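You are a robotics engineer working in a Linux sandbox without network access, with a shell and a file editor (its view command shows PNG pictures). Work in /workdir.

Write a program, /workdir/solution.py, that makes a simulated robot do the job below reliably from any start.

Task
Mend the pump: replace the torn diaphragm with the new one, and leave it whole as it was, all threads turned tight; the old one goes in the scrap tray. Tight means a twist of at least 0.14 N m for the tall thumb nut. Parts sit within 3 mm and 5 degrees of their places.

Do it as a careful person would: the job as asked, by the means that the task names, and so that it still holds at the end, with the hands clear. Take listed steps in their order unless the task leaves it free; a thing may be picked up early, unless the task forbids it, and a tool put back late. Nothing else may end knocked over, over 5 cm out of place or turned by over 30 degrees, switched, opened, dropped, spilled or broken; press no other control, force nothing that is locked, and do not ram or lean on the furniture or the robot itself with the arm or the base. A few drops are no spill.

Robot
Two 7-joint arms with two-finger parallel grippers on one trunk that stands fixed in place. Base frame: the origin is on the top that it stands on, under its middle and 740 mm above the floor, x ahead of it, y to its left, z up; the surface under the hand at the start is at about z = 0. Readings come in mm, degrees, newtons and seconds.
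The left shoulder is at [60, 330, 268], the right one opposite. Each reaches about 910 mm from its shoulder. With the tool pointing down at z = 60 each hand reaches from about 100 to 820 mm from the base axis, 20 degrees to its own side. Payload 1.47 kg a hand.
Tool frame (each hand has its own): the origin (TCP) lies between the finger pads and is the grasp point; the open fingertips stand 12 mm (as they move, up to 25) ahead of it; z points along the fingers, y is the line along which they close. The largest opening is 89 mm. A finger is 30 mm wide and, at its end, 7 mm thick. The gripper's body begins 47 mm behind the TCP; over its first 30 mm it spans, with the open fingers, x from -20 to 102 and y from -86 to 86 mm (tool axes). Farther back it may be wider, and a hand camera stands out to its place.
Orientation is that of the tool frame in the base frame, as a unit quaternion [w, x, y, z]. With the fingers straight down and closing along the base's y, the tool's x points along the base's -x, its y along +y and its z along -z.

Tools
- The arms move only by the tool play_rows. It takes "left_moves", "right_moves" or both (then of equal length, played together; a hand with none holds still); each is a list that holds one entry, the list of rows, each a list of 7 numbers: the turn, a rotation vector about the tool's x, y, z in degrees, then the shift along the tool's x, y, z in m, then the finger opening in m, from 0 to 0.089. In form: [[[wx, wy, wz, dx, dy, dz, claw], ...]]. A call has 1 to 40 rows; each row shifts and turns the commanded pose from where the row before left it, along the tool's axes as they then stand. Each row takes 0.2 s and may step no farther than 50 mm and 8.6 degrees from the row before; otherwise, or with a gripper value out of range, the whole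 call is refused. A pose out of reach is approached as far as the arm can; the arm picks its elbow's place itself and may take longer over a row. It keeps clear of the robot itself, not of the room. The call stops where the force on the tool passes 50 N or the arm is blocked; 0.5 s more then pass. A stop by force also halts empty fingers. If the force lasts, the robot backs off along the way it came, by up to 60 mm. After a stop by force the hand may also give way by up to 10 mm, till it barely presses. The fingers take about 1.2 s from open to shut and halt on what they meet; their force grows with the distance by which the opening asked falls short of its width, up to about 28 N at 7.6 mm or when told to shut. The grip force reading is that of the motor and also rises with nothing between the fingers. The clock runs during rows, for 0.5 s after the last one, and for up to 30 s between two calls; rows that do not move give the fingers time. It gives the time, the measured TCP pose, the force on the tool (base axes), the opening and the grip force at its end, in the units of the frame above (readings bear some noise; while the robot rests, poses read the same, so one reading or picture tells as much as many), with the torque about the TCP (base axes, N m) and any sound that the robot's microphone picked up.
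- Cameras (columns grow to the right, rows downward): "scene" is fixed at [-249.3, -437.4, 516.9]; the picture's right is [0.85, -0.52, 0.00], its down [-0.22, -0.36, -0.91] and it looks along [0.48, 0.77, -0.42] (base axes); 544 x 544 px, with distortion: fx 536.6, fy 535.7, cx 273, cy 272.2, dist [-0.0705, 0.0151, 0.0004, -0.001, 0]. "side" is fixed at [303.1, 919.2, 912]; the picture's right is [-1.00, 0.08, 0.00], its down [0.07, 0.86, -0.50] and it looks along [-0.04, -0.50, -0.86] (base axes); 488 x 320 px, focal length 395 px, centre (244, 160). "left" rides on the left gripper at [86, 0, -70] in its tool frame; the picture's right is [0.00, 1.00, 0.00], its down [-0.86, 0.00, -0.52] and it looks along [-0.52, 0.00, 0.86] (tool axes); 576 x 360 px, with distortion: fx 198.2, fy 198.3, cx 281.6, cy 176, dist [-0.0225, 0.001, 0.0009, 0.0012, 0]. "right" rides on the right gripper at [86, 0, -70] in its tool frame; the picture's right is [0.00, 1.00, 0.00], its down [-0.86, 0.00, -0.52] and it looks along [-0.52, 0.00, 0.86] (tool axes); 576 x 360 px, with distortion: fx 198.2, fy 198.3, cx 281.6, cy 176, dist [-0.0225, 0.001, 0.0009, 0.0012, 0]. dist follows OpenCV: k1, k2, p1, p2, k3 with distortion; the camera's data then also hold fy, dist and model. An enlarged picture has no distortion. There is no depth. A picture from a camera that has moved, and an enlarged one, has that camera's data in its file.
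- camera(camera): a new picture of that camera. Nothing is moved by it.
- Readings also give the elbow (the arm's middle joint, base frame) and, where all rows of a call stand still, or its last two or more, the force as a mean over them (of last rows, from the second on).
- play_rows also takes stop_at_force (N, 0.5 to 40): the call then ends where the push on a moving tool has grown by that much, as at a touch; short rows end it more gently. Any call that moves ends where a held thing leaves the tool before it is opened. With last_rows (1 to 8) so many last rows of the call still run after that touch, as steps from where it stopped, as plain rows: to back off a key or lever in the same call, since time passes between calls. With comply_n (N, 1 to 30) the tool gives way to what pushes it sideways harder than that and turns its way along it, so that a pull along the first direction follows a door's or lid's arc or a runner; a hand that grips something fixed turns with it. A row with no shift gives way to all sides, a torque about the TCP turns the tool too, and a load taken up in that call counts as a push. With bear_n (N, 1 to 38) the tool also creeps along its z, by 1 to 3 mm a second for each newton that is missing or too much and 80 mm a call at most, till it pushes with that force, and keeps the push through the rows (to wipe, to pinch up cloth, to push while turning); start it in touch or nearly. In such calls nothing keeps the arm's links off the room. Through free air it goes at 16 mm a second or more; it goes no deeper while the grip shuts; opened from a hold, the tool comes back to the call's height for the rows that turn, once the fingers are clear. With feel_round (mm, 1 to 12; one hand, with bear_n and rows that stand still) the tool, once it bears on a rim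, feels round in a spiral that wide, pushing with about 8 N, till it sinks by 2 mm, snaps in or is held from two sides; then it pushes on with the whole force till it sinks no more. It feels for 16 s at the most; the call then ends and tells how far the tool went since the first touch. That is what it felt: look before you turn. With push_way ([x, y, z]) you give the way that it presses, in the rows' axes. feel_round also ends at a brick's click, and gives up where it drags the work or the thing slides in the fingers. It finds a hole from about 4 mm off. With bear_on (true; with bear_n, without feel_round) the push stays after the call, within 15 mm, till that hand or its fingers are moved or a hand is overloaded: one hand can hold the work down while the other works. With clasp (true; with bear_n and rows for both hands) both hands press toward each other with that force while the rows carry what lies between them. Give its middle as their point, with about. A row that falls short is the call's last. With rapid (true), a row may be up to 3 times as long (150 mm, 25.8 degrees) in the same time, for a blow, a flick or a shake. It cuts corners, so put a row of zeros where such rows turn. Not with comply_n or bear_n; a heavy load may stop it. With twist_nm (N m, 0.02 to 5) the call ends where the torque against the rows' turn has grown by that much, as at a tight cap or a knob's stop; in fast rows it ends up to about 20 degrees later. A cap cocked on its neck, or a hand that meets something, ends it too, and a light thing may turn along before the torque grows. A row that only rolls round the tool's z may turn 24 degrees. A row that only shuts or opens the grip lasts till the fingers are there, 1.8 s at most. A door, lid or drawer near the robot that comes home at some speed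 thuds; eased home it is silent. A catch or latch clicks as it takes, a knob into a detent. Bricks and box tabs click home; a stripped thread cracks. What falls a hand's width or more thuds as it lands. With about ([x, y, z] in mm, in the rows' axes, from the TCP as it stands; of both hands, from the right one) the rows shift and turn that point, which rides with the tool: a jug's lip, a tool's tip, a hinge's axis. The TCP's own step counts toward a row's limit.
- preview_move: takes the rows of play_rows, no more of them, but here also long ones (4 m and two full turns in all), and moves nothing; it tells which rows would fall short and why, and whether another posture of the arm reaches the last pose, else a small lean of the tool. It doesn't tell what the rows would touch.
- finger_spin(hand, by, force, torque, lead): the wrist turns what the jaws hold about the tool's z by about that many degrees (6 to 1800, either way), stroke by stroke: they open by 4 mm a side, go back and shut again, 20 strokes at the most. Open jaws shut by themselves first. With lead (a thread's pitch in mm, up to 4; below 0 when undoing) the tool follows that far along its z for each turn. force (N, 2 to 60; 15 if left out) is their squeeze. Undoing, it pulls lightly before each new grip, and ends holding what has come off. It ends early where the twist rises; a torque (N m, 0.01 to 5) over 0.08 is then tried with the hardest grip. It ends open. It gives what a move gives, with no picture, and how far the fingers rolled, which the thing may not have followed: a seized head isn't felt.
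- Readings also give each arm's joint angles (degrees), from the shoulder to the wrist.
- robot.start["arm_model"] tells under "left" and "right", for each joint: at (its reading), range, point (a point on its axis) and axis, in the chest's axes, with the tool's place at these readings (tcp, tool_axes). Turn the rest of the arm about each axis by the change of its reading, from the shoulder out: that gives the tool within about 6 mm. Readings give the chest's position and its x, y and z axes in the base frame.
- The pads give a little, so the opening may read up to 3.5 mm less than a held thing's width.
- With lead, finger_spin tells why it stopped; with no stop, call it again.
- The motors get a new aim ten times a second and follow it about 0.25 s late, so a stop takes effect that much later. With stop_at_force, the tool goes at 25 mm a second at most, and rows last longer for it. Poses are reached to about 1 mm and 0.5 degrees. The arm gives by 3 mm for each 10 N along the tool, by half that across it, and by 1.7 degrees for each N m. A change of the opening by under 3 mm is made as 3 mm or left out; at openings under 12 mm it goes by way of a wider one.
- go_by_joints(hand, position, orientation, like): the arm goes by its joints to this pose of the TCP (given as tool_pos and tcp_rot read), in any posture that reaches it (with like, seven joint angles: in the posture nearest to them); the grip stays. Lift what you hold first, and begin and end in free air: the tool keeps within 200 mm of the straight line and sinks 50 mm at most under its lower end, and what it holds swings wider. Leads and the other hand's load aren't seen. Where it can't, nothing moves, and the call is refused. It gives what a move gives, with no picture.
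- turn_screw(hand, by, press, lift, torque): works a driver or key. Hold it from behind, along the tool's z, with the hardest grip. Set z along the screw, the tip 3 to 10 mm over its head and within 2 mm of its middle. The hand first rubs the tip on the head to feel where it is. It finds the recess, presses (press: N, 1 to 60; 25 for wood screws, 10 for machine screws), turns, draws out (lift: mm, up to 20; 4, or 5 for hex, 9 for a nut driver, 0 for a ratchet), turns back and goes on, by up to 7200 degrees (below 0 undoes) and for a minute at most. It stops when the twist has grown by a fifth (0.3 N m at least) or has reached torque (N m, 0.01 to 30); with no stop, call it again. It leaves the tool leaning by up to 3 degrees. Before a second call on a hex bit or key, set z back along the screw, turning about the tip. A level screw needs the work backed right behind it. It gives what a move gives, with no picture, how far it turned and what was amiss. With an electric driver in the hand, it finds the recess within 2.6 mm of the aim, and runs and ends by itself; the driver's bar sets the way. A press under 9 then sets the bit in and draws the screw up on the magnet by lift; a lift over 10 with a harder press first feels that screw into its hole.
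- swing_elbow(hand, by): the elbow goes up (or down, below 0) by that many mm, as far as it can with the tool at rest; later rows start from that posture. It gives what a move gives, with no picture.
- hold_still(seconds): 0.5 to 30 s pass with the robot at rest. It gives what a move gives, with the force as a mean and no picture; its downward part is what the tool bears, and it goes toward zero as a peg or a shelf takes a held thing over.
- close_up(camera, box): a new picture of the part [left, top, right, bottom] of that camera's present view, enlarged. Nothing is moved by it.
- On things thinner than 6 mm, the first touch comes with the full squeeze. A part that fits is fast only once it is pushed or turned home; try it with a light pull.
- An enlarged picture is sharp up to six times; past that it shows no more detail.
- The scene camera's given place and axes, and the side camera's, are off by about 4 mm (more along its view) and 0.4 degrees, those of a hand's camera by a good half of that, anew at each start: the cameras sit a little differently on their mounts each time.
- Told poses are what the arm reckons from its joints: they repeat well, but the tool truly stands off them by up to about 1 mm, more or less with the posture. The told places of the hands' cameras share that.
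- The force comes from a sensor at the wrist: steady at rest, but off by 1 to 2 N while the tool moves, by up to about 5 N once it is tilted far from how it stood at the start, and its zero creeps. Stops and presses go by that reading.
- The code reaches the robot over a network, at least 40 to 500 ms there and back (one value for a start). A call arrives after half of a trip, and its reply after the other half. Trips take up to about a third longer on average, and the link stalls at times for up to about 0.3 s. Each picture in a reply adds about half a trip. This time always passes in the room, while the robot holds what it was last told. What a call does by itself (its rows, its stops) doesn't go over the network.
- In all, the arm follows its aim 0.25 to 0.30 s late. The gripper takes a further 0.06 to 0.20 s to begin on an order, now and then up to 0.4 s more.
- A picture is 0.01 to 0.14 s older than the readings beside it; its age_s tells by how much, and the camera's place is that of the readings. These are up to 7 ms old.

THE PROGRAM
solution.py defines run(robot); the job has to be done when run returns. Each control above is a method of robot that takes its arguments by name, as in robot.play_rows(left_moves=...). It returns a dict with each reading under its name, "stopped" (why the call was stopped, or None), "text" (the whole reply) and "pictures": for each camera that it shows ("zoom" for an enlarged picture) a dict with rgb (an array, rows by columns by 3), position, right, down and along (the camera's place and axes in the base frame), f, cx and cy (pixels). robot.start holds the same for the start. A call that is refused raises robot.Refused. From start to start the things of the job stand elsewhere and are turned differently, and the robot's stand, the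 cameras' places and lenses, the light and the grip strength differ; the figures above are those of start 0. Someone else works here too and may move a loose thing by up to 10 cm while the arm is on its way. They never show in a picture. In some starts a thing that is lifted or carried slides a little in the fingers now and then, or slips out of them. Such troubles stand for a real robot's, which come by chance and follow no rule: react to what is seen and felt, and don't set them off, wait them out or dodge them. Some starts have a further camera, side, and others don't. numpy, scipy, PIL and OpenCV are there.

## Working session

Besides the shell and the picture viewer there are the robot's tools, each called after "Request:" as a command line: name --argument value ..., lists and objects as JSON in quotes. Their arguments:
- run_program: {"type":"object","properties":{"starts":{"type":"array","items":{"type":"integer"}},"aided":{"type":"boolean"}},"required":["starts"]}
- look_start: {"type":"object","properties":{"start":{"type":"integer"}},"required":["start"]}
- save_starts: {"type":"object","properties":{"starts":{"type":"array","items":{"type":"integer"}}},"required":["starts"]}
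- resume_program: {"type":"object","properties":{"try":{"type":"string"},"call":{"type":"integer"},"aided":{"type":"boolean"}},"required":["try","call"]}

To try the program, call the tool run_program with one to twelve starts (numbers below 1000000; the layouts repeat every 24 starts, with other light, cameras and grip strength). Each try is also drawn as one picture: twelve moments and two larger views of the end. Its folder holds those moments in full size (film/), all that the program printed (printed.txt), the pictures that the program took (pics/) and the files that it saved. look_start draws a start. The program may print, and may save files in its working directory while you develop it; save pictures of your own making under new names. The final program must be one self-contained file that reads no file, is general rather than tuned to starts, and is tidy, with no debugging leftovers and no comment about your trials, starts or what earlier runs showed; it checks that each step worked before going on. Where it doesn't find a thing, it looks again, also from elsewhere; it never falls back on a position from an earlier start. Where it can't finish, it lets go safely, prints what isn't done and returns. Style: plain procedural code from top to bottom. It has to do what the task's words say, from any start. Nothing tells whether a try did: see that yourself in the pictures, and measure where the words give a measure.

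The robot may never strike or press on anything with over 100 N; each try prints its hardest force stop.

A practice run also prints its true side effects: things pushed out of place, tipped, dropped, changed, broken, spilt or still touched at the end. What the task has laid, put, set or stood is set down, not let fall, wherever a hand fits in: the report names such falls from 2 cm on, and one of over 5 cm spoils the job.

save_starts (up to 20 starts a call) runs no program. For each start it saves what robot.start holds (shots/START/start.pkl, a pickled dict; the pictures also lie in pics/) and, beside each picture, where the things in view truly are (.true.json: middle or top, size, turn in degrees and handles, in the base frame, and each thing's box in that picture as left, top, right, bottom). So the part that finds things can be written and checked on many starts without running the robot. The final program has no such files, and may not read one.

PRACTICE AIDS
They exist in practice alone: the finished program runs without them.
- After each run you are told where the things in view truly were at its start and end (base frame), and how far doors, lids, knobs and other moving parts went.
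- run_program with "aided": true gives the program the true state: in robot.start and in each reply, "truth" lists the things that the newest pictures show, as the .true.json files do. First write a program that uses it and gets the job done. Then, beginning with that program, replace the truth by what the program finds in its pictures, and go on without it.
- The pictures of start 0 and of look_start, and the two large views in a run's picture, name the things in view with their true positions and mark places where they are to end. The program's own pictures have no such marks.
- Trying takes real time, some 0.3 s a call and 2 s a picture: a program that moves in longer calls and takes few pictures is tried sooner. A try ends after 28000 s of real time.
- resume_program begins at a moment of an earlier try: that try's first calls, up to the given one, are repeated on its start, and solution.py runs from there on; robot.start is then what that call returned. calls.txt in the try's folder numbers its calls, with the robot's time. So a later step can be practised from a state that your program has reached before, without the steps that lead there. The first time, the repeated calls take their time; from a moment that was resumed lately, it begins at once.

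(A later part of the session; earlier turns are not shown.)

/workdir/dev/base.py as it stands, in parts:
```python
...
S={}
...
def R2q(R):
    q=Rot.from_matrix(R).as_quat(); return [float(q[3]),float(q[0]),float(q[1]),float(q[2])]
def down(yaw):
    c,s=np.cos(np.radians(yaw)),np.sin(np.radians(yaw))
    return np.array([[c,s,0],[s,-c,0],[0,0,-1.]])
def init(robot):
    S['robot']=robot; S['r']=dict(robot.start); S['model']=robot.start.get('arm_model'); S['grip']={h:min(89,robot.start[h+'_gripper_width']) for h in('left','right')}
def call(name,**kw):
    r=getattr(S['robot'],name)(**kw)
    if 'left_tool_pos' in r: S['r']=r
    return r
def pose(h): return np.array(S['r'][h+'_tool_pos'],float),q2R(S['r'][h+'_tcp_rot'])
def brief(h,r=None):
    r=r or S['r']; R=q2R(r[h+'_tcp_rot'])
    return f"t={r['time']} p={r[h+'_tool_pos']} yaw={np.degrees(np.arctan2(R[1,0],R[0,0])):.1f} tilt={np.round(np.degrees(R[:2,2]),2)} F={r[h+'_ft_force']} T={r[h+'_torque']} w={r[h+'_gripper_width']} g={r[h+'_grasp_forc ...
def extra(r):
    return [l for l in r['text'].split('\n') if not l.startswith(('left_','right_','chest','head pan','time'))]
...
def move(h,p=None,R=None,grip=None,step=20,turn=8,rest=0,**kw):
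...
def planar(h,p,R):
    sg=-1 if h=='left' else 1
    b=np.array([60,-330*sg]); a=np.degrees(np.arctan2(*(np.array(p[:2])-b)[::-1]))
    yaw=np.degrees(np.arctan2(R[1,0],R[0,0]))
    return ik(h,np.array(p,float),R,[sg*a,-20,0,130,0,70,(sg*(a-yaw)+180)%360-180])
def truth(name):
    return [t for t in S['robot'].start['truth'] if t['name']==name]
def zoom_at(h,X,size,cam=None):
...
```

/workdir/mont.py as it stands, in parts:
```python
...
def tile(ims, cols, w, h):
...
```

Request:
run_program --starts '[3,20,23,8,21,22]' --aided true

```text
start 3: the program ran to its end; ended at 17 s after 19 calls; force stops 0; side effects: none; picture: runs/006_start3/film.png
truly, at the start (base frame, mm): vacuum pump middle [196.0, 204.0, 78.0], turned -177.0 degrees; new diaphragm middle [-137.0, 106.0, 25.0], turned -118.0 degrees; valve plate middle [136.0, 201.0, 119.0], turned -177.0 degrees; pump head middle [129.0, 201.0, 139.0], turned -177.0 degrees; tall thumb nut middle [138.0, 162.0, 154.0], turned -177.0 degrees; tall thumb nut middle [171.0, 219.0, 154.0], turned -177.0 degrees; tall thumb nut middle [100.0, 216.0, 154.0], turned -177.0 degrees; scrap top [429.0, 645.0, 4.0], turned -122.0 degrees; pump leaflet middle [428.0, 41.0, 133.0], turned -139.0 degrees
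truly, at the end (base frame, mm): vacuum pump middle [196.0, 204.0, 78.0], turned -177.0 degrees; new diaphragm middle [-137.0, 106.0, 25.0], turned -118.0 degrees; valve plate middle [136.0, 201.0, 119.0], turned -177.0 degrees; pump head middle [129.0, 201.0, 139.0], turned -177.0 degrees; tall thumb nut middle [138.0, 162.0, 154.0], turned -177.0 degrees; tall thumb nut middle [171.0, 219.0, 154.0], turned -177.0 degrees; tall thumb nut middle [100.0, 216.0, 154.0], turned -177.0 degrees; scrap top [429.0, 645.0, 4.0], turned -122.0 degrees; pump leaflet middle [428.0, 41.0, 133.0], turned -139.0 degrees; spares board middle [-137.0, 106.0, 9.0], turned -118.0 degrees
t the tool's z of: [150.0, -130.0]"]
every row is in reach
1 left hand would fall short: row 17, 18, 19 (row 17: the arm would meet the robot's body; short by 0.0 mm and 5.0 degrees; no clear posture reaches the last pose from here; it does with the tool turned by [0.0, 15.0, 0.0] degrees about the base axes)
-1 left hand would fall short: row 17, 18, 19 (row 17: the arm would meet the robot's body; short by 0.0 mm and 5.0 degrees; no clear posture reaches the last pose from here; it does with the tool turned by [0.0, 15.0, 0.0] degrees about the base axes)
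t=12.4 p=[171.1, 219.6, 260.3] yaw=-45.0 tilt=[ 0.34 -0.39] F=[0.1, -0.3, -0.1] T=[0.04, 0.01, 0.0] w=31.5 g=0.0 q=[43.3, -71.1, 0.9, 158.4, 0.8, 92.2, -1.4] stop=None ["left joints allow a turn about the tool's z of: [280.0, -210.0]"]
NUT [100. 216. 154.] dist 121.0 mast 238.0 [ 71. -80.   0. 160.  -0. 100.  -0.] 0.0
t=13.8 p=[99.8, 216.1, 259.9] yaw=-70.6 tilt=[ 0.19 -0.13] F=[0.2, -0.2, 0.0] T=[0.03, 0.03, 0.0] w=31.5 g=0.0 q=[68.7, -80.2, 1.0, 160.0, 0.9, 100.0, -1.6] stop=None []
t=15.2 p=[100.0, 216.0, 209.8] yaw=-70.5 tilt=[ 0. -0.] F=[0.2, 0.0, 0.1] T=[0.0, 0.03, 0.0] w=31.5 g=0.0 q=[67.0, -85.4, 2.1, 169.4, 2.1, 96.0, -3.1] stop=None ["left hand out of reach, approached as far as the arm can: row 3 (row 3: the arm would meet the robot's body; short by 10.0 mm and 0.0 degrees)", "left joints allow a turn about the tool's z of: [10.0, -30.0]"]
left hand would fall short: row 1 (row 1: the arm would meet the robot's body; short by 20.0 mm and 0.0 degrees; no clear posture reaches the last pose from here; it does with the tool turned by [-5.0, 14.0, 0.0] degrees about the base axes)
1 left hand would fall short: row 1, 2, 3, 4, 10, 11, 12, 13, 14, 15, 16, 17, 18, 19 (row 1: the arm would meet the robot's body; short by 20.0 mm and 0.0 degrees; no clear posture reaches the last pose from here; it does with the tool turned by [28.0, 10.0, 0.0] degrees about the base axes)
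-1 left hand would fall short: row 1, 2, 3, 4, 5, 6, 7, 10, 11, 12, 13, 14, 15, 16, 17, 18, 19 (row 1: the arm would meet the robot's body; short by 20.0 mm and 0.0 degrees; no clear posture reaches the last pose from here; it does with the tool turned by [28.0, 10.0, 0.0] degrees about the base axes)
t=17.1 p=[100.3, 216.1, 260.5] yaw=-71.0 tilt=[ 0.09 -0.07] F=[-0.1, -0.1, -0.1] T=[0.02, 0.0, 0.0] w=31.5 g=0.1 q=[66.5, -79.9, 1.8, 159.8, 1.8, 100.1, -3.9] stop=None ["left joints allow a turn about the tool's z of: [70.0, -70.0]"]

start 20: the program ran to its end; ended at 15 s after 19 calls; force stops 0; side effects: none; picture: runs/006_start20/film.png
truly, at the start (base frame, mm): vacuum pump middle [270.0, 272.0, 78.0], turned -171.0 degrees; new diaphragm middle [-244.0, 40.0, 25.0], turned -137.0 degrees; valve plate middle [211.0, 263.0, 119.0], turned -171.0 degrees; pump head middle [203.0, 261.0, 139.0], turned -171.0 degrees; tall thumb nut middle [217.0, 224.0, 154.0], turned -171.0 degrees; tall thumb nut middle [243.0, 285.0, 154.0], turned -171.0 degrees; tall thumb nut middle [173.0, 273.0, 154.0], turned -171.0 degrees; scrap top [315.0, 559.0, 4.0], turned -130.0 degrees; pump leaflet middle [337.0, -38.0, 133.0], turned -133.0 degrees
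truly, at the end (base frame, mm): vacuum pump middle [270.0, 272.0, 78.0], turned -171.0 degrees; new diaphragm middle [-244.0, 40.0, 25.0], turned -137.0 degrees; valve plate middle [211.0, 263.0, 119.0], turned -171.0 degrees; pump head middle [203.0, 261.0, 139.0], turned -171.0 degrees; tall thumb nut middle [217.0, 224.0, 154.0], turned -171.0 degrees; tall thumb nut middle [243.0, 285.0, 154.0], turned -171.0 degrees; tall thumb nut middle [173.0, 273.0, 154.0], turned -171.0 degrees; scrap top [315.0, 559.0, 4.0], turned -130.0 degrees; pump leaflet middle [337.0, -38.0, 133.0], turned -133.0 degrees; scrap tray middle [315.0, 559.0, 13.0], turned -130.0 degrees
q=[33.8, -63.3, -0.1, 165.9, 0.3, 77.2, -0.4] stop=None ["left joints allow a turn about the tool's z of: [250.0, -170.0]"]
every row is in reach
1 every row is in reach
-1 every row is in reach
t=6.6 p=[217.0, 223.9, 260.7] yaw=-34.1 tilt=[-0.11  0.03] F=[0.0, 0.1, 0.1] T=[0.0, -0.01, 0.0] w=31.6 g=0.1 q=[34.5, -61.7, -0.3, 155.5, -0.2, 86.2, 0.2] stop=None ["left joints allow a turn about the tool's z of: [280.0, -230.0]"]
NUT [243. 285. 154.] dist 188.0 mast 375.0 [ 14. -62.   0. 156.  -0.  86.   0.] 0.0
t=7.9 p=[243.0, 285.3, 259.8] yaw=-13.7 tilt=[ 0.11 -0.01] F=[0.0, 0.1, -0.2] T=[-0.01, -0.01, -0.01] w=31.6 g=0.0 q=[13.4, -62.2, 0.2, 155.9, 0.2, 86.2, -0.3] stop=None []
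t=9.3 p=[242.3, 285.0, 200.5] yaw=-13.8 tilt=[0.13 0.1 ] F=[0.1, 0.1, 0.2] T=[-0.01, 0.01, 0.0] w=31.6 g=0.0 q=[13.5, -63.8, 0.4, 166.1, 0.3, 77.6, -0.2] stop=None ["left joints allow a turn about the tool's z of: [250.0, -160.0]"]
every row is in reach
1 every row is in reach
-1 every row is in reach
t=10.9 p=[243.9, 284.8, 260.6] yaw=-13.9 tilt=[-0.14 -0.21] F=[0.3, -0.3, 0.5] T=[0.04, 0.02, -0.01] w=31.6 g=0.1 q=[13.3, -61.7, 0.2, 155.6, 0.3, 86.3, -0.5] stop=None ["left joints allow a turn about the tool's z of: [270.0, -200.0]"]
NUT [173. 273. 154.] dist 127.0 mast 323.0 [ 27. -78.   0. 160.  -0.  99.   0.] 0.0
t=12.0 p=[173.0, 273.2, 259.5] yaw=-26.7 tilt=[ 0.22 -0.05] F=[0.1, 0.0, -0.2] T=[-0.01, 0.02, 0.0] w=31.6 g=0.0 q=[26.0, -78.7, 0.5, 159.9, 0.3, 98.6, -0.5] stop=None []
t=13.5 p=[172.8, 272.7, 200.3] yaw=-26.6 tilt=[-0.11  0.03] F=[-0.1, 0.2, 0.1] T=[-0.02, -0.02, 0.0] w=31.6 g=0.1 q=[25.9, -84.4, 0.7, 170.9, 0.7, 93.5, -0.6] stop=None ["left joints allow a turn about the tool's z of: [10.0, -70.0]"]
every row is in reach
1 left hand would fall short: row 15, 16, 17, 18, 19 (row 15: the arm would meet the robot's body; short by 0.0 mm and 13.0 degrees; no clear posture reaches the last pose from here; it does with the tool turned by [14.0, 27.0, 0.0] degrees about the base axes)
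-1 left hand would fall short: row 15, 16, 17, 18, 19 (row 15: the arm would meet the robot's body; short by 0.0 mm and 5.0 degrees; no clear posture reaches the last pose from here; it does with the tool turned by [14.0, 27.0, 0.0] degrees about the base axes)
t=15.0 p=[173.0, 272.9, 260.3] yaw=-27.1 tilt=[-0.11  0.03] F=[-0.1, 0.2, -0.1] T=[-0.03, -0.01, -0.01] w=31.6 g=0.0 q=[25.8, -78.2, 0.4, 159.6, 0.4, 98.7, -1.1] stop=None ["left joints allow a turn about the tool's z of: [70.0, -80.0]"]

start 23: the program ran to its end; ended at 16 s after 19 calls; force stops 0; side effects: none; picture: runs/006_start23/film.png
truly, at the start (base frame, mm): vacuum pump middle [272.0, 369.0, 78.0], turned 173.0 degrees; new diaphragm middle [-132.0, 115.0, 25.0], turned -120.0 degrees; valve plate middle [213.0, 376.0, 119.0], turned 173.0 degrees; pump head middle [205.0, 377.0, 139.0], turned 173.0 degrees; tall thumb nut middle [208.0, 338.0, 154.0], turned 173.0 degrees; tall thumb nut middle [250.0, 388.0, 154.0], turned 173.0 degrees; tall thumb nut middle [180.0, 397.0, 154.0], turned 173.0 degrees; scrap top [457.0, 613.0, 4.0], turned -154.0 degrees; pump leaflet middle [447.0, 103.0, 133.0], turned -147.0 degrees
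truly, at the end (base frame, mm): vacuum pump middle [272.0, 369.0, 78.0], turned 173.0 degrees; new diaphragm middle [-132.0, 115.0, 25.0], turned -120.0 degrees; valve plate middle [213.0, 376.0, 119.0], turned 173.0 degrees; pump head middle [205.0, 377.0, 139.0], turned 173.0 degrees; tall thumb nut middle [208.0, 338.0, 154.0], turned 173.0 degrees; tall thumb nut middle [250.0, 388.0, 154.0], turned 173.0 degrees; tall thumb nut middle [180.0, 397.0, 154.0], turned 173.0 degrees; scrap top [457.0, 613.0, 4.0], turned -154.0 degrees; pump leaflet middle [447.0, 103.0, 133.0], turned -147.0 degrees; scrap tray middle [457.0, 613.0, 13.0], turned -154.0 degrees
 18, 19 (row 17: the arm would meet the robot's body; short by 0.0 mm and 12.0 degrees; no clear posture reaches the last pose from here; it does with the tool turned by [-1.0, 15.0, 0.0] degrees about the base axes)
t=6.0 p=[207.9, 337.8, 260.5] yaw=3.0 tilt=[-0.11 -0.  ] F=[0.1, 0.0, -0.3] T=[-0.01, 0.01, 0.0] w=32.0 g=0.1 q=[-3.1, -72.5, -0.1, 158.5, 0.0, 94.1, -0.1] stop=None ["left joints allow a turn about the tool's z of: [280.0, -120.0]"]
NUT [250. 388. 154.] dist 199.0 mast 462.0 [-17. -59.   0. 155.   0.  85.  -0.] 0.0
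t=7.2 p=[250.6, 388.5, 259.8] yaw=16.9 tilt=[-0.11 -0.02] F=[0.1, 0.0, -0.4] T=[0.01, 0.0, 0.01] w=32.0 g=0.0 q=[-16.5, -59.2, -0.3, 154.8, -0.3, 84.5, 0.2] stop=None []
t=8.7 p=[249.4, 387.3, 199.9] yaw=16.9 tilt=[-0.13  0.1 ] F=[0.0, 0.0, -0.2] T=[0.0, 0.0, 0.0] w=32.0 g=0.0 q=[-16.3, -60.4, -0.4, 165.0, -0.4, 75.4, 0.5] stop=None ["left joints allow a turn about the tool's z of: [250.0, -170.0]"]
every row is in reach
1 every row is in reach
-1 every row is in reach
t=10.6 p=[250.5, 388.4, 260.1] yaw=16.9 tilt=[0. 0.] F=[0.0, -0.1, -0.3] T=[0.03, -0.01, 0.0] w=32.0 g=0.1 q=[-16.2, -59.3, -0.5, 154.8, -0.5, 84.5, 0.4] stop=None ["left joints allow a turn about the tool's z of: [270.0, -270.0]"]
NUT [180. 397. 154.] dist 137.0 mast 436.0 [-29. -75.   0. 159.  -0.  96.  -0.] 0.0
t=12.0 p=[180.2, 397.4, 260.1] yaw=29.2 tilt=[0. 0.] F=[0.3, 0.1, -0.1] T=[-0.01, 0.03, 0.0] w=32.0 g=0.0 q=[-29.0, -75.5, -0.1, 159.2, -0.1, 96.3, 0.2] stop=None []
t=13.7 p=[179.9, 396.2, 199.6] yaw=29.1 tilt=[-0.14  0.08] F=[0.1, 0.0, 0.0] T=[0.0, -0.01, 0.01] w=32.0 g=0.0 q=[-28.6, -80.7, -0.1, 170.4, -0.2, 90.4, 0.5] stop=None ["left joints allow a turn about the tool's z of: [70.0, -70.0]"]
every row is in reach
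1 left hand would fall short: row 16, 17, 18, 19 (row 16: the arm would meet the robot's body; short by 0.0 mm and 6.0 degrees; no clear posture reaches the last pose from here; it does with the tool turned by [-15.0, 26.0, 0.0] degrees about the base axes)
-1 left hand would fall short: row 16, 17, 18, 19 (row 16: the arm would meet the robot's body; short by 0.0 mm and 12.0 degrees; no clear posture reaches the last pose from here; it does with the tool turned by [-15.0, 26.0, 0.0] degrees about the base axes)
t=15.6 p=[179.3, 397.2, 260.5] yaw=29.1 tilt=[-0.03  0.11] F=[0.0, -0.2, -0.2] T=[0.03, 0.0, 0.0] w=32.0 g=0.1 q=[-28.4, -75.5, -0.3, 159.1, -0.4, 96.4, 0.5] stop=None ["left joints allow a turn about the tool's z of: [290.0, -60.0]"]

start 8: the program ran to its end; ended at 21 s after 19 calls; force stops 0; side effects: none; picture: runs/006_start8/film.png
truly, at the start (base frame, mm): vacuum pump middle [132.0, 121.0, 78.0], turned -128.0 degrees; new diaphragm middle [-179.0, 63.0, 25.0], turned -143.0 degrees; valve plate middle [95.0, 74.0, 119.0], turned -128.0 degrees; pump head middle [90.0, 68.0, 139.0], turned -128.0 degrees; tall thumb nut middle [125.0, 50.0, 154.0], turned -128.0 degrees; tall thumb nut middle [104.0, 112.0, 154.0], turned -128.0 degrees; tall thumb nut middle [60.0, 57.0, 154.0], turned -128.0 degrees; scrap top [301.0, 567.0, 4.0], turned -152.0 degrees; pump leaflet middle [472.0, 106.0, 133.0], turned -120.0 degrees; scrap tray middle [301.0, 567.0, 13.0], turned -152.0 degrees
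truly, at the end (base frame, mm): vacuum pump middle [132.0, 121.0, 78.0], turned -128.0 degrees; new diaphragm middle [-179.0, 63.0, 25.0], turned -143.0 degrees; valve plate middle [95.0, 74.0, 119.0], turned -128.0 degrees; pump head middle [90.0, 68.0, 139.0], turned -128.0 degrees; tall thumb nut middle [125.0, 50.0, 154.0], turned -128.0 degrees; tall thumb nut middle [104.0, 112.0, 154.0], turned -128.0 degrees; tall thumb nut middle [60.0, 57.0, 154.0], turned -128.0 degrees; scrap top [301.0, 567.0, 4.0], turned -152.0 degrees; pump leaflet middle [472.0, 106.0, 133.0], turned -120.0 degrees; spares board middle [-179.0, 63.0, 9.0], turned -143.0 degrees
.  73.   0.] 0.0
t=3.8 p=[124.7, 49.9, 259.8] yaw=-77.0 tilt=[0.07 0.09] F=[-0.3, 0.0, 0.0] T=[-0.01, -0.04, 0.0] w=88.9 g=0.1 q=[74.7, -37.8, 1.9, 144.6, 1.1, 73.3, -1.1] stop=None []
t=5.5 p=[125.2, 50.1, 200.4] yaw=-76.9 tilt=[ 0.02 -0.16] F=[-0.2, 0.1, 0.1] T=[-0.02, -0.03, 0.0] w=32.0 g=0.2 q=[74.2, -35.8, 2.5, 153.3, 1.7, 62.4, -1.5] stop=None ["left joints allow a turn about the tool's z of: [240.0, -240.0]"]
every row is in reach
1 every row is in reach
-1 every row is in reach
t=8.1 p=[125.3, 50.0, 260.3] yaw=-76.8 tilt=[ 0. -0.] F=[-0.1, -0.1, -0.2] T=[0.02, -0.01, 0.0] w=32.0 g=0.0 q=[74.9, -38.0, 1.6, 144.7, 1.0, 73.3, -1.0] stop=None ["left joints allow a turn about the tool's z of: [240.0, -240.0]"]
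NUT [104. 112. 154.] dist 222.0 mast 153.0 [ 79. -53.   0. 153.   0.  81.   0.] 0.0
t=9.5 p=[104.0, 112.0, 259.6] yaw=-78.6 tilt=[ 0.02 -0.16] F=[-0.2, 0.0, 0.2] T=[0.0, -0.02, 0.0] w=31.7 g=0.1 q=[76.6, -53.5, 1.5, 152.7, 1.2, 80.8, -1.3] stop=None []
t=11.2 p=[104.0, 112.4, 200.0] yaw=-78.6 tilt=[-0.09  0.07] F=[-0.2, 0.1, -0.1] T=[-0.02, -0.03, 0.0] w=31.7 g=0.0 q=[76.2, -53.1, 2.1, 162.2, 1.8, 71.0, -1.7] stop=None ["left joints allow a turn about the tool's z of: [240.0, -250.0]"]
every row is in reach
1 every row is in reach
-1 every row is in reach
t=14.0 p=[104.1, 111.6, 260.5] yaw=-78.6 tilt=[ 0. -0.] F=[-0.1, 0.1, -0.3] T=[-0.02, -0.01, 0.0] w=32.0 g=0.1 q=[76.6, -53.3, 1.4, 152.4, 1.2, 80.9, -1.2] stop=None ["left joints allow a turn about the tool's z of: [240.0, -260.0]"]
NUT [ 60.  57. 154.] dist 273.0 mast 83.0 [ 90. -41.   0. 147.   0.  75.   0.] 0.0
t=15.3 p=[59.6, 56.9, 260.2] yaw=-89.8 tilt=[0.08 0.24] F=[-0.2, 0.1, 0.2] T=[-0.01, -0.01, 0.0] w=32.0 g=0.1 q=[87.4, -41.0, 2.1, 146.4, 1.4, 74.8, -1.1] stop=None []
t=17.2 p=[60.2, 57.1, 199.6] yaw=-90.2 tilt=[-0.   -0.16] F=[-0.3, 0.1, 0.2] T=[-0.03, -0.04, 0.01] w=31.7 g=0.1 q=[86.9, -39.5, 2.8, 155.6, 1.9, 63.7, -2.0] stop=None ["left joints allow a turn about the tool's z of: [40.0, -240.0]"]
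every row is in reach
1 left hand would fall short: row 6, 7, 8, 9, 10, 11, 12, 13, 14, 15, 16, 17, 18, 19 (row 6: the arm would meet the robot's body; short by 0.0 mm and 4.0 degrees; another posture of the arm reaches the last pose)
-1 every row is in reach
t=20.0 p=[60.2, 57.0, 259.8] yaw=-90.2 tilt=[-0.   -0.32] F=[-0.4, 0.4, 0.0] T=[-0.08, -0.04, 0.0] w=31.7 g=0.1 q=[87.6, -41.6, 1.9, 146.9, 1.3, 74.4, -1.6] stop=None ["left joints allow a turn about the tool's z of: [230.0, -260.0]"]

start 21: the program ran to its end; ended at 21 s after 19 calls; force stops 0; side effects: none; picture: runs/006_start21/film.png
truly, at the start (base frame, mm): vacuum pump middle [199.0, -86.0, 78.0], turned 159.0 degrees; new diaphragm middle [257.0, 187.0, 25.0], turned 113.0 degrees; valve plate middle [143.0, -64.0, 119.0], turned 159.0 degrees; pump head middle [136.0, -61.0, 139.0], turned 159.0 degrees; tall thumb nut middle [129.0, -100.0, 154.0], turned 159.0 degrees; tall thumb nut middle [182.0, -61.0, 154.0], turned 159.0 degrees; tall thumb nut middle [116.0, -35.0, 154.0], turned 159.0 degrees; scrap top [188.0, -613.0, 4.0], turned 113.0 degrees; scrap tray middle [188.0, -613.0, 13.0], turned 113.0 degrees; spares board middle [257.0, 187.0, 9.0], turned 113.0 degrees
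truly, at the end (base frame, mm): vacuum pump middle [199.0, -86.0, 78.0], turned 159.0 degrees; new diaphragm middle [257.0, 187.0, 25.0], turned 113.0 degrees; valve plate middle [143.0, -64.0, 119.0], turned 159.0 degrees; pump head middle [136.0, -61.0, 139.0], turned 159.0 degrees; tall thumb nut middle [129.0, -100.0, 154.0], turned 159.0 degrees; tall thumb nut middle [182.0, -61.0, 154.0], turned 159.0 degrees; tall thumb nut middle [116.0, -35.0, 154.0], turned 159.0 degrees; scrap top [188.0, -613.0, 4.0], turned 113.0 degrees; spares board middle [257.0, 187.0, 9.0], turned 113.0 degrees; pump leaflet middle [-171.0, -318.0, 133.0], turned 71.0 degrees
NUT [ 129. -100.  154.] dist 240.0 mast 163.0 [ 73. -49.   0. 151.  -0.  78.   0.] 0.0
t=3.8 p=[128.8, -99.8, 259.4] yaw=73.3 tilt=[0.02 0.16] F=[0.3, -0.1, -0.1] T=[0.01, 0.04, 0.0] w=88.8 g=0.1 q=[71.4, -49.3, 1.5, 150.9, 1.2, 78.2, -1.2] stop=None []
t=5.5 p=[129.0, -100.4, 200.6] yaw=73.2 tilt=[0. 0.] F=[0.0, -0.2, 0.0] T=[0.02, 0.0, 0.0] w=32.1 g=0.1 q=[70.9, -48.2, 2.1, 159.9, 1.7, 68.2, -1.5] stop=None ["right joints allow a turn about the tool's z of: [250.0, -250.0]"]
every row is in reach
1 every row is in reach
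-1 every row is in reach
t=8.1 p=[128.6, -100.2, 259.8] yaw=73.2 tilt=[-0.07  0.09] F=[0.5, -0.1, -0.1] T=[0.02, 0.07, -0.01] w=32.1 g=0.1 q=[71.4, -49.2, 1.4, 150.7, 1.1, 78.4, -1.1] stop=None ["right joints allow a turn about the tool's z of: [250.0, -240.0]"]
NUT [182. -61. 154.] dist 295.0 mast 192.0 [ 66. -36.   0. 144.  -0.  73.   0.] 0.0
t=9.5 p=[182.4, -61.1, 259.4] yaw=65.6 tilt=[-0.19 -0.12] F=[0.1, -0.2, 0.2] T=[0.03, 0.01, -0.01] w=32.1 g=0.0 q=[65.3, -35.9, 0.1, 143.5, 0.2, 72.7, -0.3] stop=None []
t=11.2 p=[182.0, -61.0, 200.7] yaw=65.7 tilt=[-0.1  -0.06] F=[0.1, -0.2, 0.0] T=[0.04, 0.01, 0.0] w=32.1 g=0.1 q=[64.8, -33.7, 0.6, 151.8, 0.5, 61.9, -0.5] stop=None ["right joints allow a turn about the tool's z of: [230.0, -240.0]"]
every row is in reach
1 every row is in reach
-1 every row is in reach
t=13.9 p=[181.5, -61.1, 260.1] yaw=65.7 tilt=[0.03 0.16] F=[0.2, 0.2, 0.4] T=[0.0, 0.01, 0.0] w=32.1 g=0.1 q=[64.3, -36.4, 1.0, 143.7, 0.7, 72.5, -0.7] stop=None ["right joints allow a turn about the tool's z of: [230.0, -240.0]"]
NUT [116. -35. 154.] dist 300.0 mast 121.0 [ 79. -35.   0. 143.  -0.  72.   0.] 0.0
t=15.2 p=[115.1, -35.1, 260.1] yaw=79.3 tilt=[0.18 0.15] F=[0.1, -0.2, 0.0] T=[0.04, 0.02, 0.0] w=32.1 g=0.0 q=[77.1, -35.3, 1.9, 143.1, 1.1, 72.1, -0.9] stop=None []
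t=17.2 p=[116.8, -35.2, 200.1] yaw=79.1 tilt=[0. 0.] F=[0.3, 0.0, 0.0] T=[0.01, 0.04, 0.0] w=32.1 g=0.0 q=[76.4, -32.6, 2.4, 151.2, 1.5, 61.3, -1.5] stop=None ["right joints allow a turn about the tool's z of: [240.0, -230.0]"]
every row is in reach
1 every row is in reach
-1 every row is in reach
t=19.8 p=[115.7, -34.9, 260.6] yaw=79.1 tilt=[0.02 0.16] F=[0.4, 0.2, 0.0] T=[-0.03, 0.06, 0.0] w=32.1 g=0.1 q=[75.9, -35.3, 2.8, 142.9, 1.7, 72.2, -1.5] stop=None ["right joints allow a turn about the tool's z of: [240.0, -230.0]"]

start 22: the program ran to its end; ended at 20 s after 19 calls; force stops 0; side effects: none; picture: runs/006_start22/film.png
truly, at the start (base frame, mm): vacuum pump middle [199.0, 248.0, 78.0], turned -137.0 degrees; new diaphragm middle [-135.0, 115.0, 25.0], turned -139.0 degrees; valve plate middle [155.0, 207.0, 119.0], turned -137.0 degrees; pump head middle [149.0, 202.0, 139.0], turned -137.0 degrees; tall thumb nut middle [181.0, 179.0, 154.0], turned -137.0 degrees; tall thumb nut middle [169.0, 243.0, 154.0], turned -137.0 degrees; tall thumb nut middle [118.0, 195.0, 154.0], turned -137.0 degrees; scrap top [368.0, 618.0, 4.0], turned -114.0 degrees; pump leaflet middle [429.0, 81.0, 133.0], turned -128.0 degrees; scrap tray middle [368.0, 618.0, 13.0], turned -114.0 degrees
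truly, at the end (base frame, mm): vacuum pump middle [199.0, 248.0, 78.0], turned -137.0 degrees; new diaphragm middle [-135.0, 115.0, 25.0], turned -139.0 degrees; valve plate middle [155.0, 207.0, 119.0], turned -137.0 degrees; pump head middle [149.0, 202.0, 139.0], turned -137.0 degrees; tall thumb nut middle [181.0, 179.0, 154.0], turned -137.0 degrees; tall thumb nut middle [169.0, 243.0, 154.0], turned -137.0 degrees; tall thumb nut middle [118.0, 195.0, 154.0], turned -137.0 degrees; scrap top [368.0, 618.0, 4.0], turned -114.0 degrees; pump leaflet middle [429.0, 81.0, 133.0], turned -128.0 degrees; spares board middle [-135.0, 115.0, 9.0], turned -139.0 degrees
9. 243. 154.] dist 139.0 mast 296.0 [ 39. -75.   0. 159.  -0.  96.  -0.] 0.0
t=9.4 p=[169.2, 243.1, 259.8] yaw=-38.6 tilt=[0.04 0.11] F=[0.2, -0.3, 0.1] T=[0.04, 0.03, 0.0] w=31.6 g=0.1 q=[37.9, -74.9, 0.4, 159.1, 0.3, 95.8, -0.6] stop=None []
t=11.2 p=[168.6, 242.3, 200.2] yaw=-38.6 tilt=[-0.04 -0.11] F=[0.3, 0.0, 0.1] T=[0.0, 0.05, 0.0] w=31.6 g=0.1 q=[37.8, -80.1, 0.6, 170.2, 0.7, 89.7, -0.7] stop=None ["left joints allow a turn about the tool's z of: [80.0, -80.0]"]
every row is in reach
1 left hand would fall short: row 16, 17, 18, 19 (row 16: the arm would meet the robot's body; short by 0.0 mm and 5.0 degrees; no clear posture reaches the last pose from here; it does with the tool turned by [-3.0, 30.0, 0.0] degrees about the base axes)
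-1 left hand would fall short: row 16, 17, 18, 19 (row 16: the arm would meet the robot's body; short by 0.0 mm and 8.0 degrees; no clear posture reaches the last pose from here; it does with the tool turned by [-3.0, 30.0, 0.0] degrees about the base axes)
t=13.7 p=[169.6, 243.2, 259.8] yaw=-38.6 tilt=[-0.04 -0.11] F=[0.3, 0.0, 0.0] T=[0.0, 0.04, 0.0] w=31.6 g=0.0 q=[37.3, -75.1, 0.4, 159.2, 0.5, 95.7, -1.2] stop=None ["left joints allow a turn about the tool's z of: [290.0, -100.0]"]
NUT [118. 195. 154.] dist 147.0 mast 228.0 [ 67. -73.   0. 159.  -0.  94.  -0.] 0.0
t=15.4 p=[118.4, 194.9, 259.6] yaw=-66.7 tilt=[-0.13  0.22] F=[0.5, 0.1, 0.0] T=[-0.02, 0.05, 0.0] w=31.6 g=0.1 q=[65.1, -72.7, 0.9, 158.6, 0.8, 94.3, -1.4] stop=None []
t=17.1 p=[117.5, 194.6, 199.9] yaw=-66.7 tilt=[-0.03 -0.25] F=[0.2, 0.0, 0.1] T=[-0.01, 0.04, 0.0] w=31.6 g=0.2 q=[64.8, -77.7, 1.5, 169.8, 1.6, 87.7, -1.7] stop=None ["left joints allow a turn about the tool's z of: [140.0, -90.0]"]
every row is in reach
1 left hand would fall short: row 17, 18, 19 (row 17: the arm would meet the robot's body; short by 0.0 mm and 12.0 degrees; no clear posture reaches the last pose from here; it does with the tool turned by [11.0, 28.0, 0.0] degrees about the base axes)
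-1 left hand would fall short: row 16, 17, 18, 19 (row 16: the arm would meet the robot's body; short by 0.0 mm and 5.0 degrees; no clear posture reaches the last pose from here; it does with the tool turned by [11.0, 28.0, 0.0] degrees about the base axes)
t=19.8 p=[117.8, 195.1, 260.2] yaw=-66.7 tilt=[0.28 0.22] F=[0.0, 0.0, -0.2] T=[-0.01, 0.0, 0.0] w=31.6 g=0.1 q=[65.0, -72.9, 1.3, 158.6, 0.9, 94.4, -1.3] stop=None ["left joints allow a turn about the tool's z of: [260.0, -110.0]"]
```

```bash
cd /workdir; ls -l --time-style=full-iso runs/*/printed.txt
```

```text
-rw-r--r-- 1 agent agent 3605 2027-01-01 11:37:52.176219676 +0000 runs/003_start23/printed.txt
-rw-r--r-- 1 agent agent 6596 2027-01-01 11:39:21.177756463 +0000 runs/004_start4/printed.txt
-rw-r--r-- 1 agent agent 2424 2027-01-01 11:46:57.116245727 +0000 runs/005_start4/printed.txt
-rw-r--r-- 1 agent agent 2861 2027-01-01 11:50:08.860254894 +0000 runs/006_start20/printed.txt
-rw-r--r-- 1 agent agent 2365 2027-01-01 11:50:00.232254481 +0000 runs/006_start21/printed.txt
-rw-r--r-- 1 agent agent 3298 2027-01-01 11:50:02.452254588 +0000 runs/006_start22/printed.txt
-rw-r--r-- 1 agent agent 3296 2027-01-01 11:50:09.756254937 +0000 runs/006_start23/printed.txt
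-rw-r--r-- 1 agent agent 3740 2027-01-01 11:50:01.176254527 +0000 runs/006_start3/printed.txt
-rw-r--r-- 1 agent agent 2567 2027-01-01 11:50:01.170370445 +0000 runs/006_start8/printed.txt
```

```bash
cd /workdir; cat > dev/vis.py <<'E'
import numpy as np, cv2, json, pickle, glob, os
def project(c,X):
    d=np.asarray(X,float)-c['position']
    z=d@np.array(c['along']); zz=np.maximum(z,1e-3)
    x=d@np.array(c['right'])/zz; y=d@np.array(c['down'])/zz
    r2=np.minimum(x*x+y*y,6)
    if c.get('dist') is not None:
        k1,k2,p1,p2,k3=c['dist']; g=1+k1*r2+k2*r2*r2+k3*r2**3
        x,y=x*g+2*p1*x*y+p2*(r2+2*x*x), y*g+p1*(r2+2*y*y)+2*p2*x*y
    uv=np.stack([c['f']*x+c['cx'],c.get('fy',c['f'])*y+c['cy']],-1)
    uv[z<1]=-1e4
    return uv
def loadpic(f):
    c=json.load(open(f[:-4]+'.json'))
    for k in('position','right','down','along'): c[k]=np.array(c[k])
    c['rgb']=cv2.imread(f)[:,:,::-1].copy(); return c
def start(s): return pickle.load(open(f'/workdir/shots/{s}/start.pkl','rb'))
def things(s):
    th={}
    for f in glob.glob(f'/workdir/shots/{s}/pics/*.true.json'):
        for t in json.load(open(f))['things']:
            th.setdefault(t['name'],{})[tuple(t.get('centre',t.get('top')))]=t
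    return {k:list(v.values()) for k,v in th.items()}
def topview(c,x0,x1,y0,y1,res,z=0):
    xs=np.arange(x1,x0,-res); ys=np.arange(y1,y0,-res)
    X=np.stack([*np.meshgrid(xs,ys,indexing='ij'),np.full((len(xs),len(ys)),z)],-1)
    uv=project(c,X).astype(np.float32)
    return cv2.remap(c['rgb'],uv[...,0],uv[...,1],cv2.INTER_LINEAR)
E
cat > /tmp/t.py <<'E'
import sys; sys.path[:0]=['/workdir','/workdir/dev']
from vis import *; from mont import tile
ims=[]
for s in [0,1,3,6,9,10,19,20,2,5,7,21]:
    d=start(s)
    a=topview(d['pictures']['side'],-900,1100,-1000,1100,4); b=topview(d['pictures']['scene'],-900,1100,-1000,1100,4)
    m=(a.sum(2)>0)[...,None]; o=np.where(m,a,b).copy()
    for x,y in[(0,0),(60,330),(60,-330)]: cv2.circle(o,(int((1100-y)/4),int((1100-x)/4)),12,(0,255,0),2)
    ims.append((s,o))
cv2.imwrite('/tmp/a.png',tile(ims,4,480,460)[:,:,::-1])
for s in range(24):
    t=things(s); print(s,t['scrap'][0]['top'] if 'scrap' in t else None, t['scrap'][0]['yaw'], end=' | ')
E
python3 /tmp/t.py
```

```text
0 [383.0, 601.0, 4.0] -113.0 | 1 [108.0, 563.0, 4.0] -115.0 | 2 [302.0, -192.0, 4.0] 80.0 | 3 [429.0, 645.0, 4.0] -122.0 | 4 [434.0, 587.0, 4.0] -141.0 | 5 [231.0, -621.0, 4.0] 75.0 | 6 [385.0, 624.0, 4.0] -169.0 | 7 [291.0, -503.0, 4.0] 90.0 | 8 [301.0, 567.0, 4.0] -152.0 | 9 [361.0, 568.0, 4.0] -153.0 | Traceback (most recent call last):
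  File "/tmp/t.py", line 12, in <module>
    t=things(s); print(s,t['scrap'][0]['top'] if 'scrap' in t else None, t['scrap'][0]['yaw'], end=' | ')
                                                                         ~^^^^^^^^^
KeyError: 'scrap'
```

View /tmp/a.png

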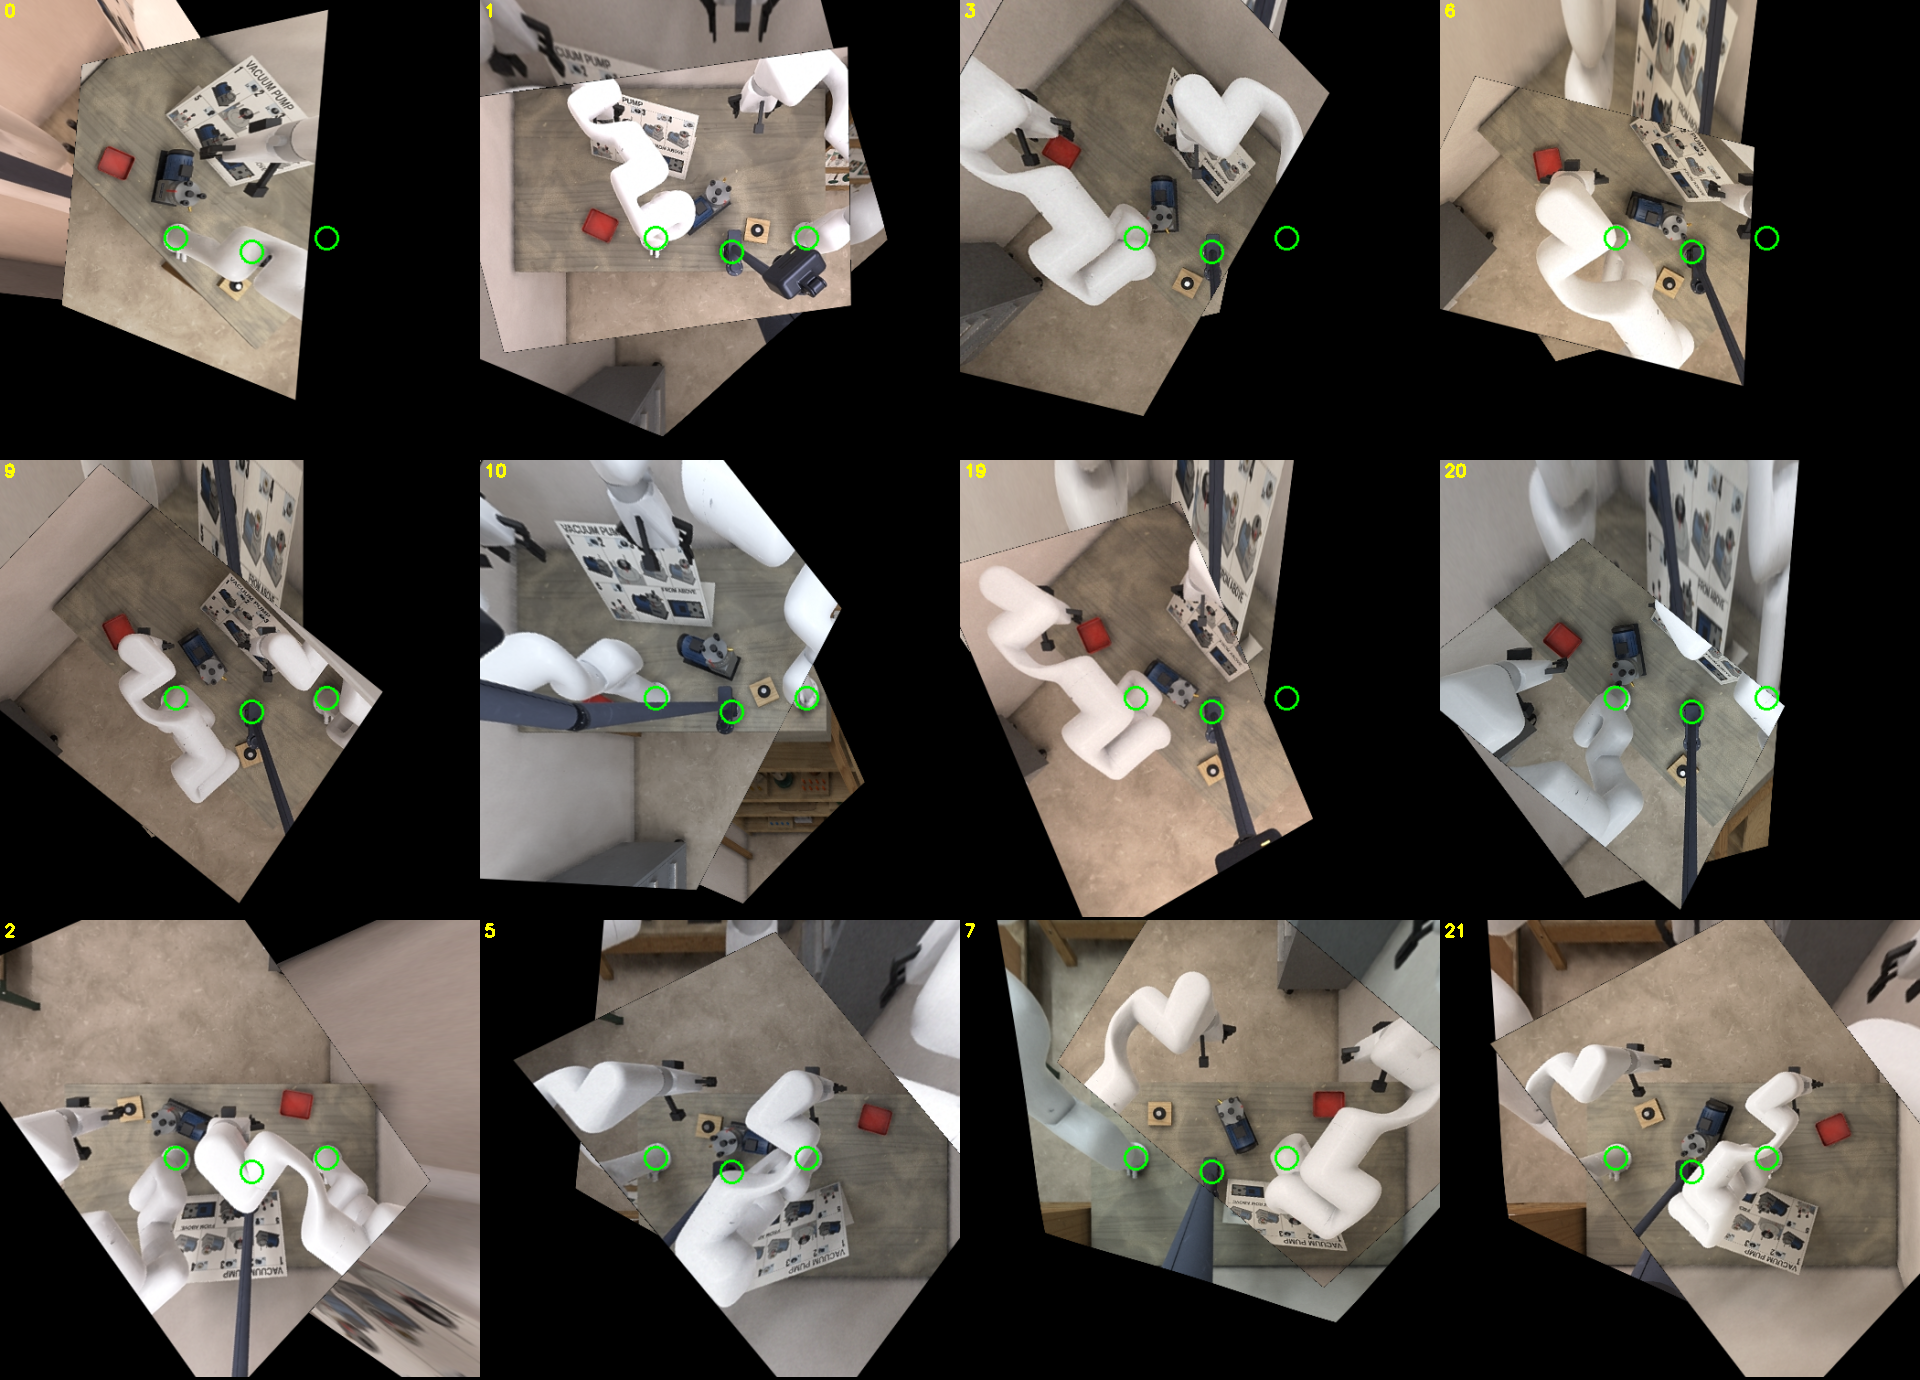

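```bash
cd /workdir; cat >> dev/base.py <<'E'
def log(*a):
    with open('log.txt','a') as f: print(*a,file=f)
def tr(name,r):
    return [(t['centre'],t['yaw'],t['tilt']) for t in r.get('truth',[]) if t['name']==name]
def gbj(h,p,yaw):
    R=down(yaw); q,e=planar(h,p,R)
    r=call('go_by_joints',hand=h,position=[float(x) for x in p],orientation=R2q(R),like=[float(x) for x in q]); log('gbj',brief(h),extra(r)); return r
def fine(h,p,R,n=3):
    for i in range(n):
        r=move(h,p,R,step=10,rest=1)
        p1,R1=pose(h); e=np.linalg.norm(p1-p); a=np.degrees(Rot.from_matrix(R1.T@R).magnitude())
        log('  fine',i,(p1-p).round(1),round(a,2))
        if e<0.25 and a<0.2: break
    return r
def rad(h,p):
    return np.degrees(np.arctan2(p[1]-(330 if h=='left' else -330),p[0]-60))
E
cat > dev/e3.py <<'E'
def put(h,P,yaw,zt,op):
    p,R=pose(h)
    move(h,[p[0],p[1],270],R,step=15)
    gbj(h,[P[0],P[1],270],yaw); R=down(yaw)
    move(h,[P[0],P[1],zt+15],R,step=30)
    zoom_at(h,[P[0],P[1],zt-5],75)
    r=move(h,[P[0],P[1],zt-8],R,step=3,stop_at_force=4); log('put',brief(h),extra(r))
    r=move(h,grip=op,rest=1); log('open',brief(h),extra(r))
    p,R=pose(h)
    move(h,p+[0,0,45],R,rest=1)
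    zoom_at(h,[P[0],P[1],15],75)
    r=call('camera',camera=h); log([(t['name'],t.get('centre'),t.get('size'),t['yaw'],t.get('tilt'),t.get('foot_top_z')) for t in r['truth']])
    move(h,[P[0],P[1],270],R,step=40)
def run(robot):
    init(robot); h='left'
    C=np.array(truth('valve plate')[0]['centre'],float); py=truth('valve plate')[0]['yaw']
    nuts=[np.array(t['centre'],float) for t in truth('tall thumb nut')]
    gbj(h,[C[0],C[1],300],0)
    for y,z in((0,230),(70,230),(-70,230),(0,300),(140,260)):
        gbj(h,[C[0],C[1],z],y); call('hold_still',seconds=0.5); zoom_at(h,[C[0],C[1],140],100)
        if y==0: call('camera',camera=h)
    spots=[(490,420),(495,465),(540,455)]
    for N,P in zip(nuts,spots):
        a=rad(h,N)
        gbj(h,[N[0],N[1],230],a-100); R=down(a-100)
        move(h,grip=34)
        fine(h,np.array([N[0],N[1],181.]),R)
        for k in range(14):
            t=time.time()
            rows=[[0,0,0,0,0,0,0.0]]+[[0,0,-20,0,0,-20/360/1000,0.0]]*10
            r=call('play_rows',left_moves=[rows]); log('turn',k,brief(h),extra(r)[1:],round(time.time()-t,1))
            if k>=6:
                p,R1=pose(h)
                r=move(h,p+[0,0,2.5],R1,grip=0,step=1.25,rest=2); log(' pull',brief(h),r.get(h+'_mean force'))
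                if abs(r[h+'_ft_force'][2])<2: break
                rows=[[0,0,0,0,0,0.0025,0.0]]
            else: rows=[]
            rows+=[[0,0,0,0,0,0,0.031]]+[[0,0,20,0,0,0,0.031]]*10
            r=call('play_rows',left_moves=[rows]); log(' back',brief(h),tr('tall thumb nut',r),round(time.time()-t,1))
        S['grip'][h]=0
        zoom_at(h,N+[0,0,10],40)
        p,R1=pose(h); r=move(h,p+[0,0,16],R1,step=5,rest=1); log('lift',brief(h),extra(r))
        zoom_at(h,N+[0,0,15],40)
        put(h,P,10,40,34)
    for name,z,zt,P,op,yaw in(('head',170,49,(190,130),40,py+90),('plate',146,41,(85,115),36,py+90),('dia',131,30,(434,587),32,py+90)):
        gbj(h,[C[0],C[1],250],yaw); R=down(yaw); move(h,grip=89,rest=1)
        zoom_at(h,[C[0],C[1],130],90)
        fine(h,np.array([C[0],C[1],200.]),R); r=zoom_at(h,[C[0],C[1],130],80)
        log([(t['name'],t.get('centre'),t.get('size'),t['yaw'],t.get('tilt'),t.get('foot_top_z')) for t in r['truth']])
        move(h,grip=op)
        r=move(h,[C[0],C[1],z],R,step=4,stop_at_force=5); log(name,brief(h),extra(r))
        zoom_at(h,[C[0],C[1],z-25],70)
        r=move(h,grip=0,rest=2); log(name,brief(h),extra(r))
        zoom_at(h,[C[0],C[1],z-25],70)
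        p,R1=pose(h)
        for dz in (5,20,40,60):
            r=move(h,p+[0,0,dz],R1,step=5,rest=2); log(' up',brief(h),extra(r)[:-1])
            if dz>=40: zoom_at(h,[C[0],C[1],z+dz-45],85)
        put(h,P,rad(h,P),zt,op)
    for y,z in((0,230),(70,200),(-70,200)):
        gbj(h,[C[0],C[1],z],y); move(h,grip=89,rest=1); zoom_at(h,[C[0],C[1],120],90)
E
cat dev/base.py dev/e3.py > solution.py
```

```text
(no output)
```

Request:
run_program --starts '[4]' --aided true

```text
start 4: the program ran to its end; ended at 502 s after 243 calls; force stops 0; side effects: none; picture: runs/007_start4/film.png
truly, at the start (base frame, mm): vacuum pump middle [312.0, 360.0, 78.0], turned -84.0 degrees; new diaphragm middle [-132.0, 125.0, 25.0], turned -141.0 degrees; valve plate middle [318.0, 300.0, 119.0], turned -84.0 degrees; pump head middle [319.0, 293.0, 139.0], turned -84.0 degrees; tall thumb nut middle [357.0, 304.0, 154.0], turned -84.0 degrees; tall thumb nut middle [298.0, 333.0, 154.0], turned -84.0 degrees; tall thumb nut middle [306.0, 263.0, 154.0], turned -84.0 degrees; scrap top [434.0, 587.0, 4.0], turned -141.0 degrees; pump leaflet middle [501.0, 154.0, 133.0], turned -147.0 degrees; scrap tray middle [434.0, 587.0, 13.0], turned -141.0 degrees
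truly, at the end (base frame, mm): vacuum pump middle [312.0, 360.0, 78.0], turned -84.0 degrees; new diaphragm middle [-132.0, 125.0, 25.0], turned -141.0 degrees; valve plate middle [319.0, 301.0, 119.0], turned -84.0 degrees; pump head middle [184.0, 125.0, 18.0], turned -147.0 degrees; tall thumb nut middle [490.0, 420.0, 13.0], turned -132.0 degrees; tall thumb nut middle [496.0, 465.0, 13.0], turned -134.0 degrees; tall thumb nut middle [540.0, 456.0, 13.0], turned -120.0 degrees; scrap top [427.0, 598.0, 4.0], turned -142.0 degrees; pump leaflet middle [501.0, 154.0, 133.0], turned -147.0 degrees; scrap tray middle [427.0, 598.0, 13.0], turned -142.0 degrees
```

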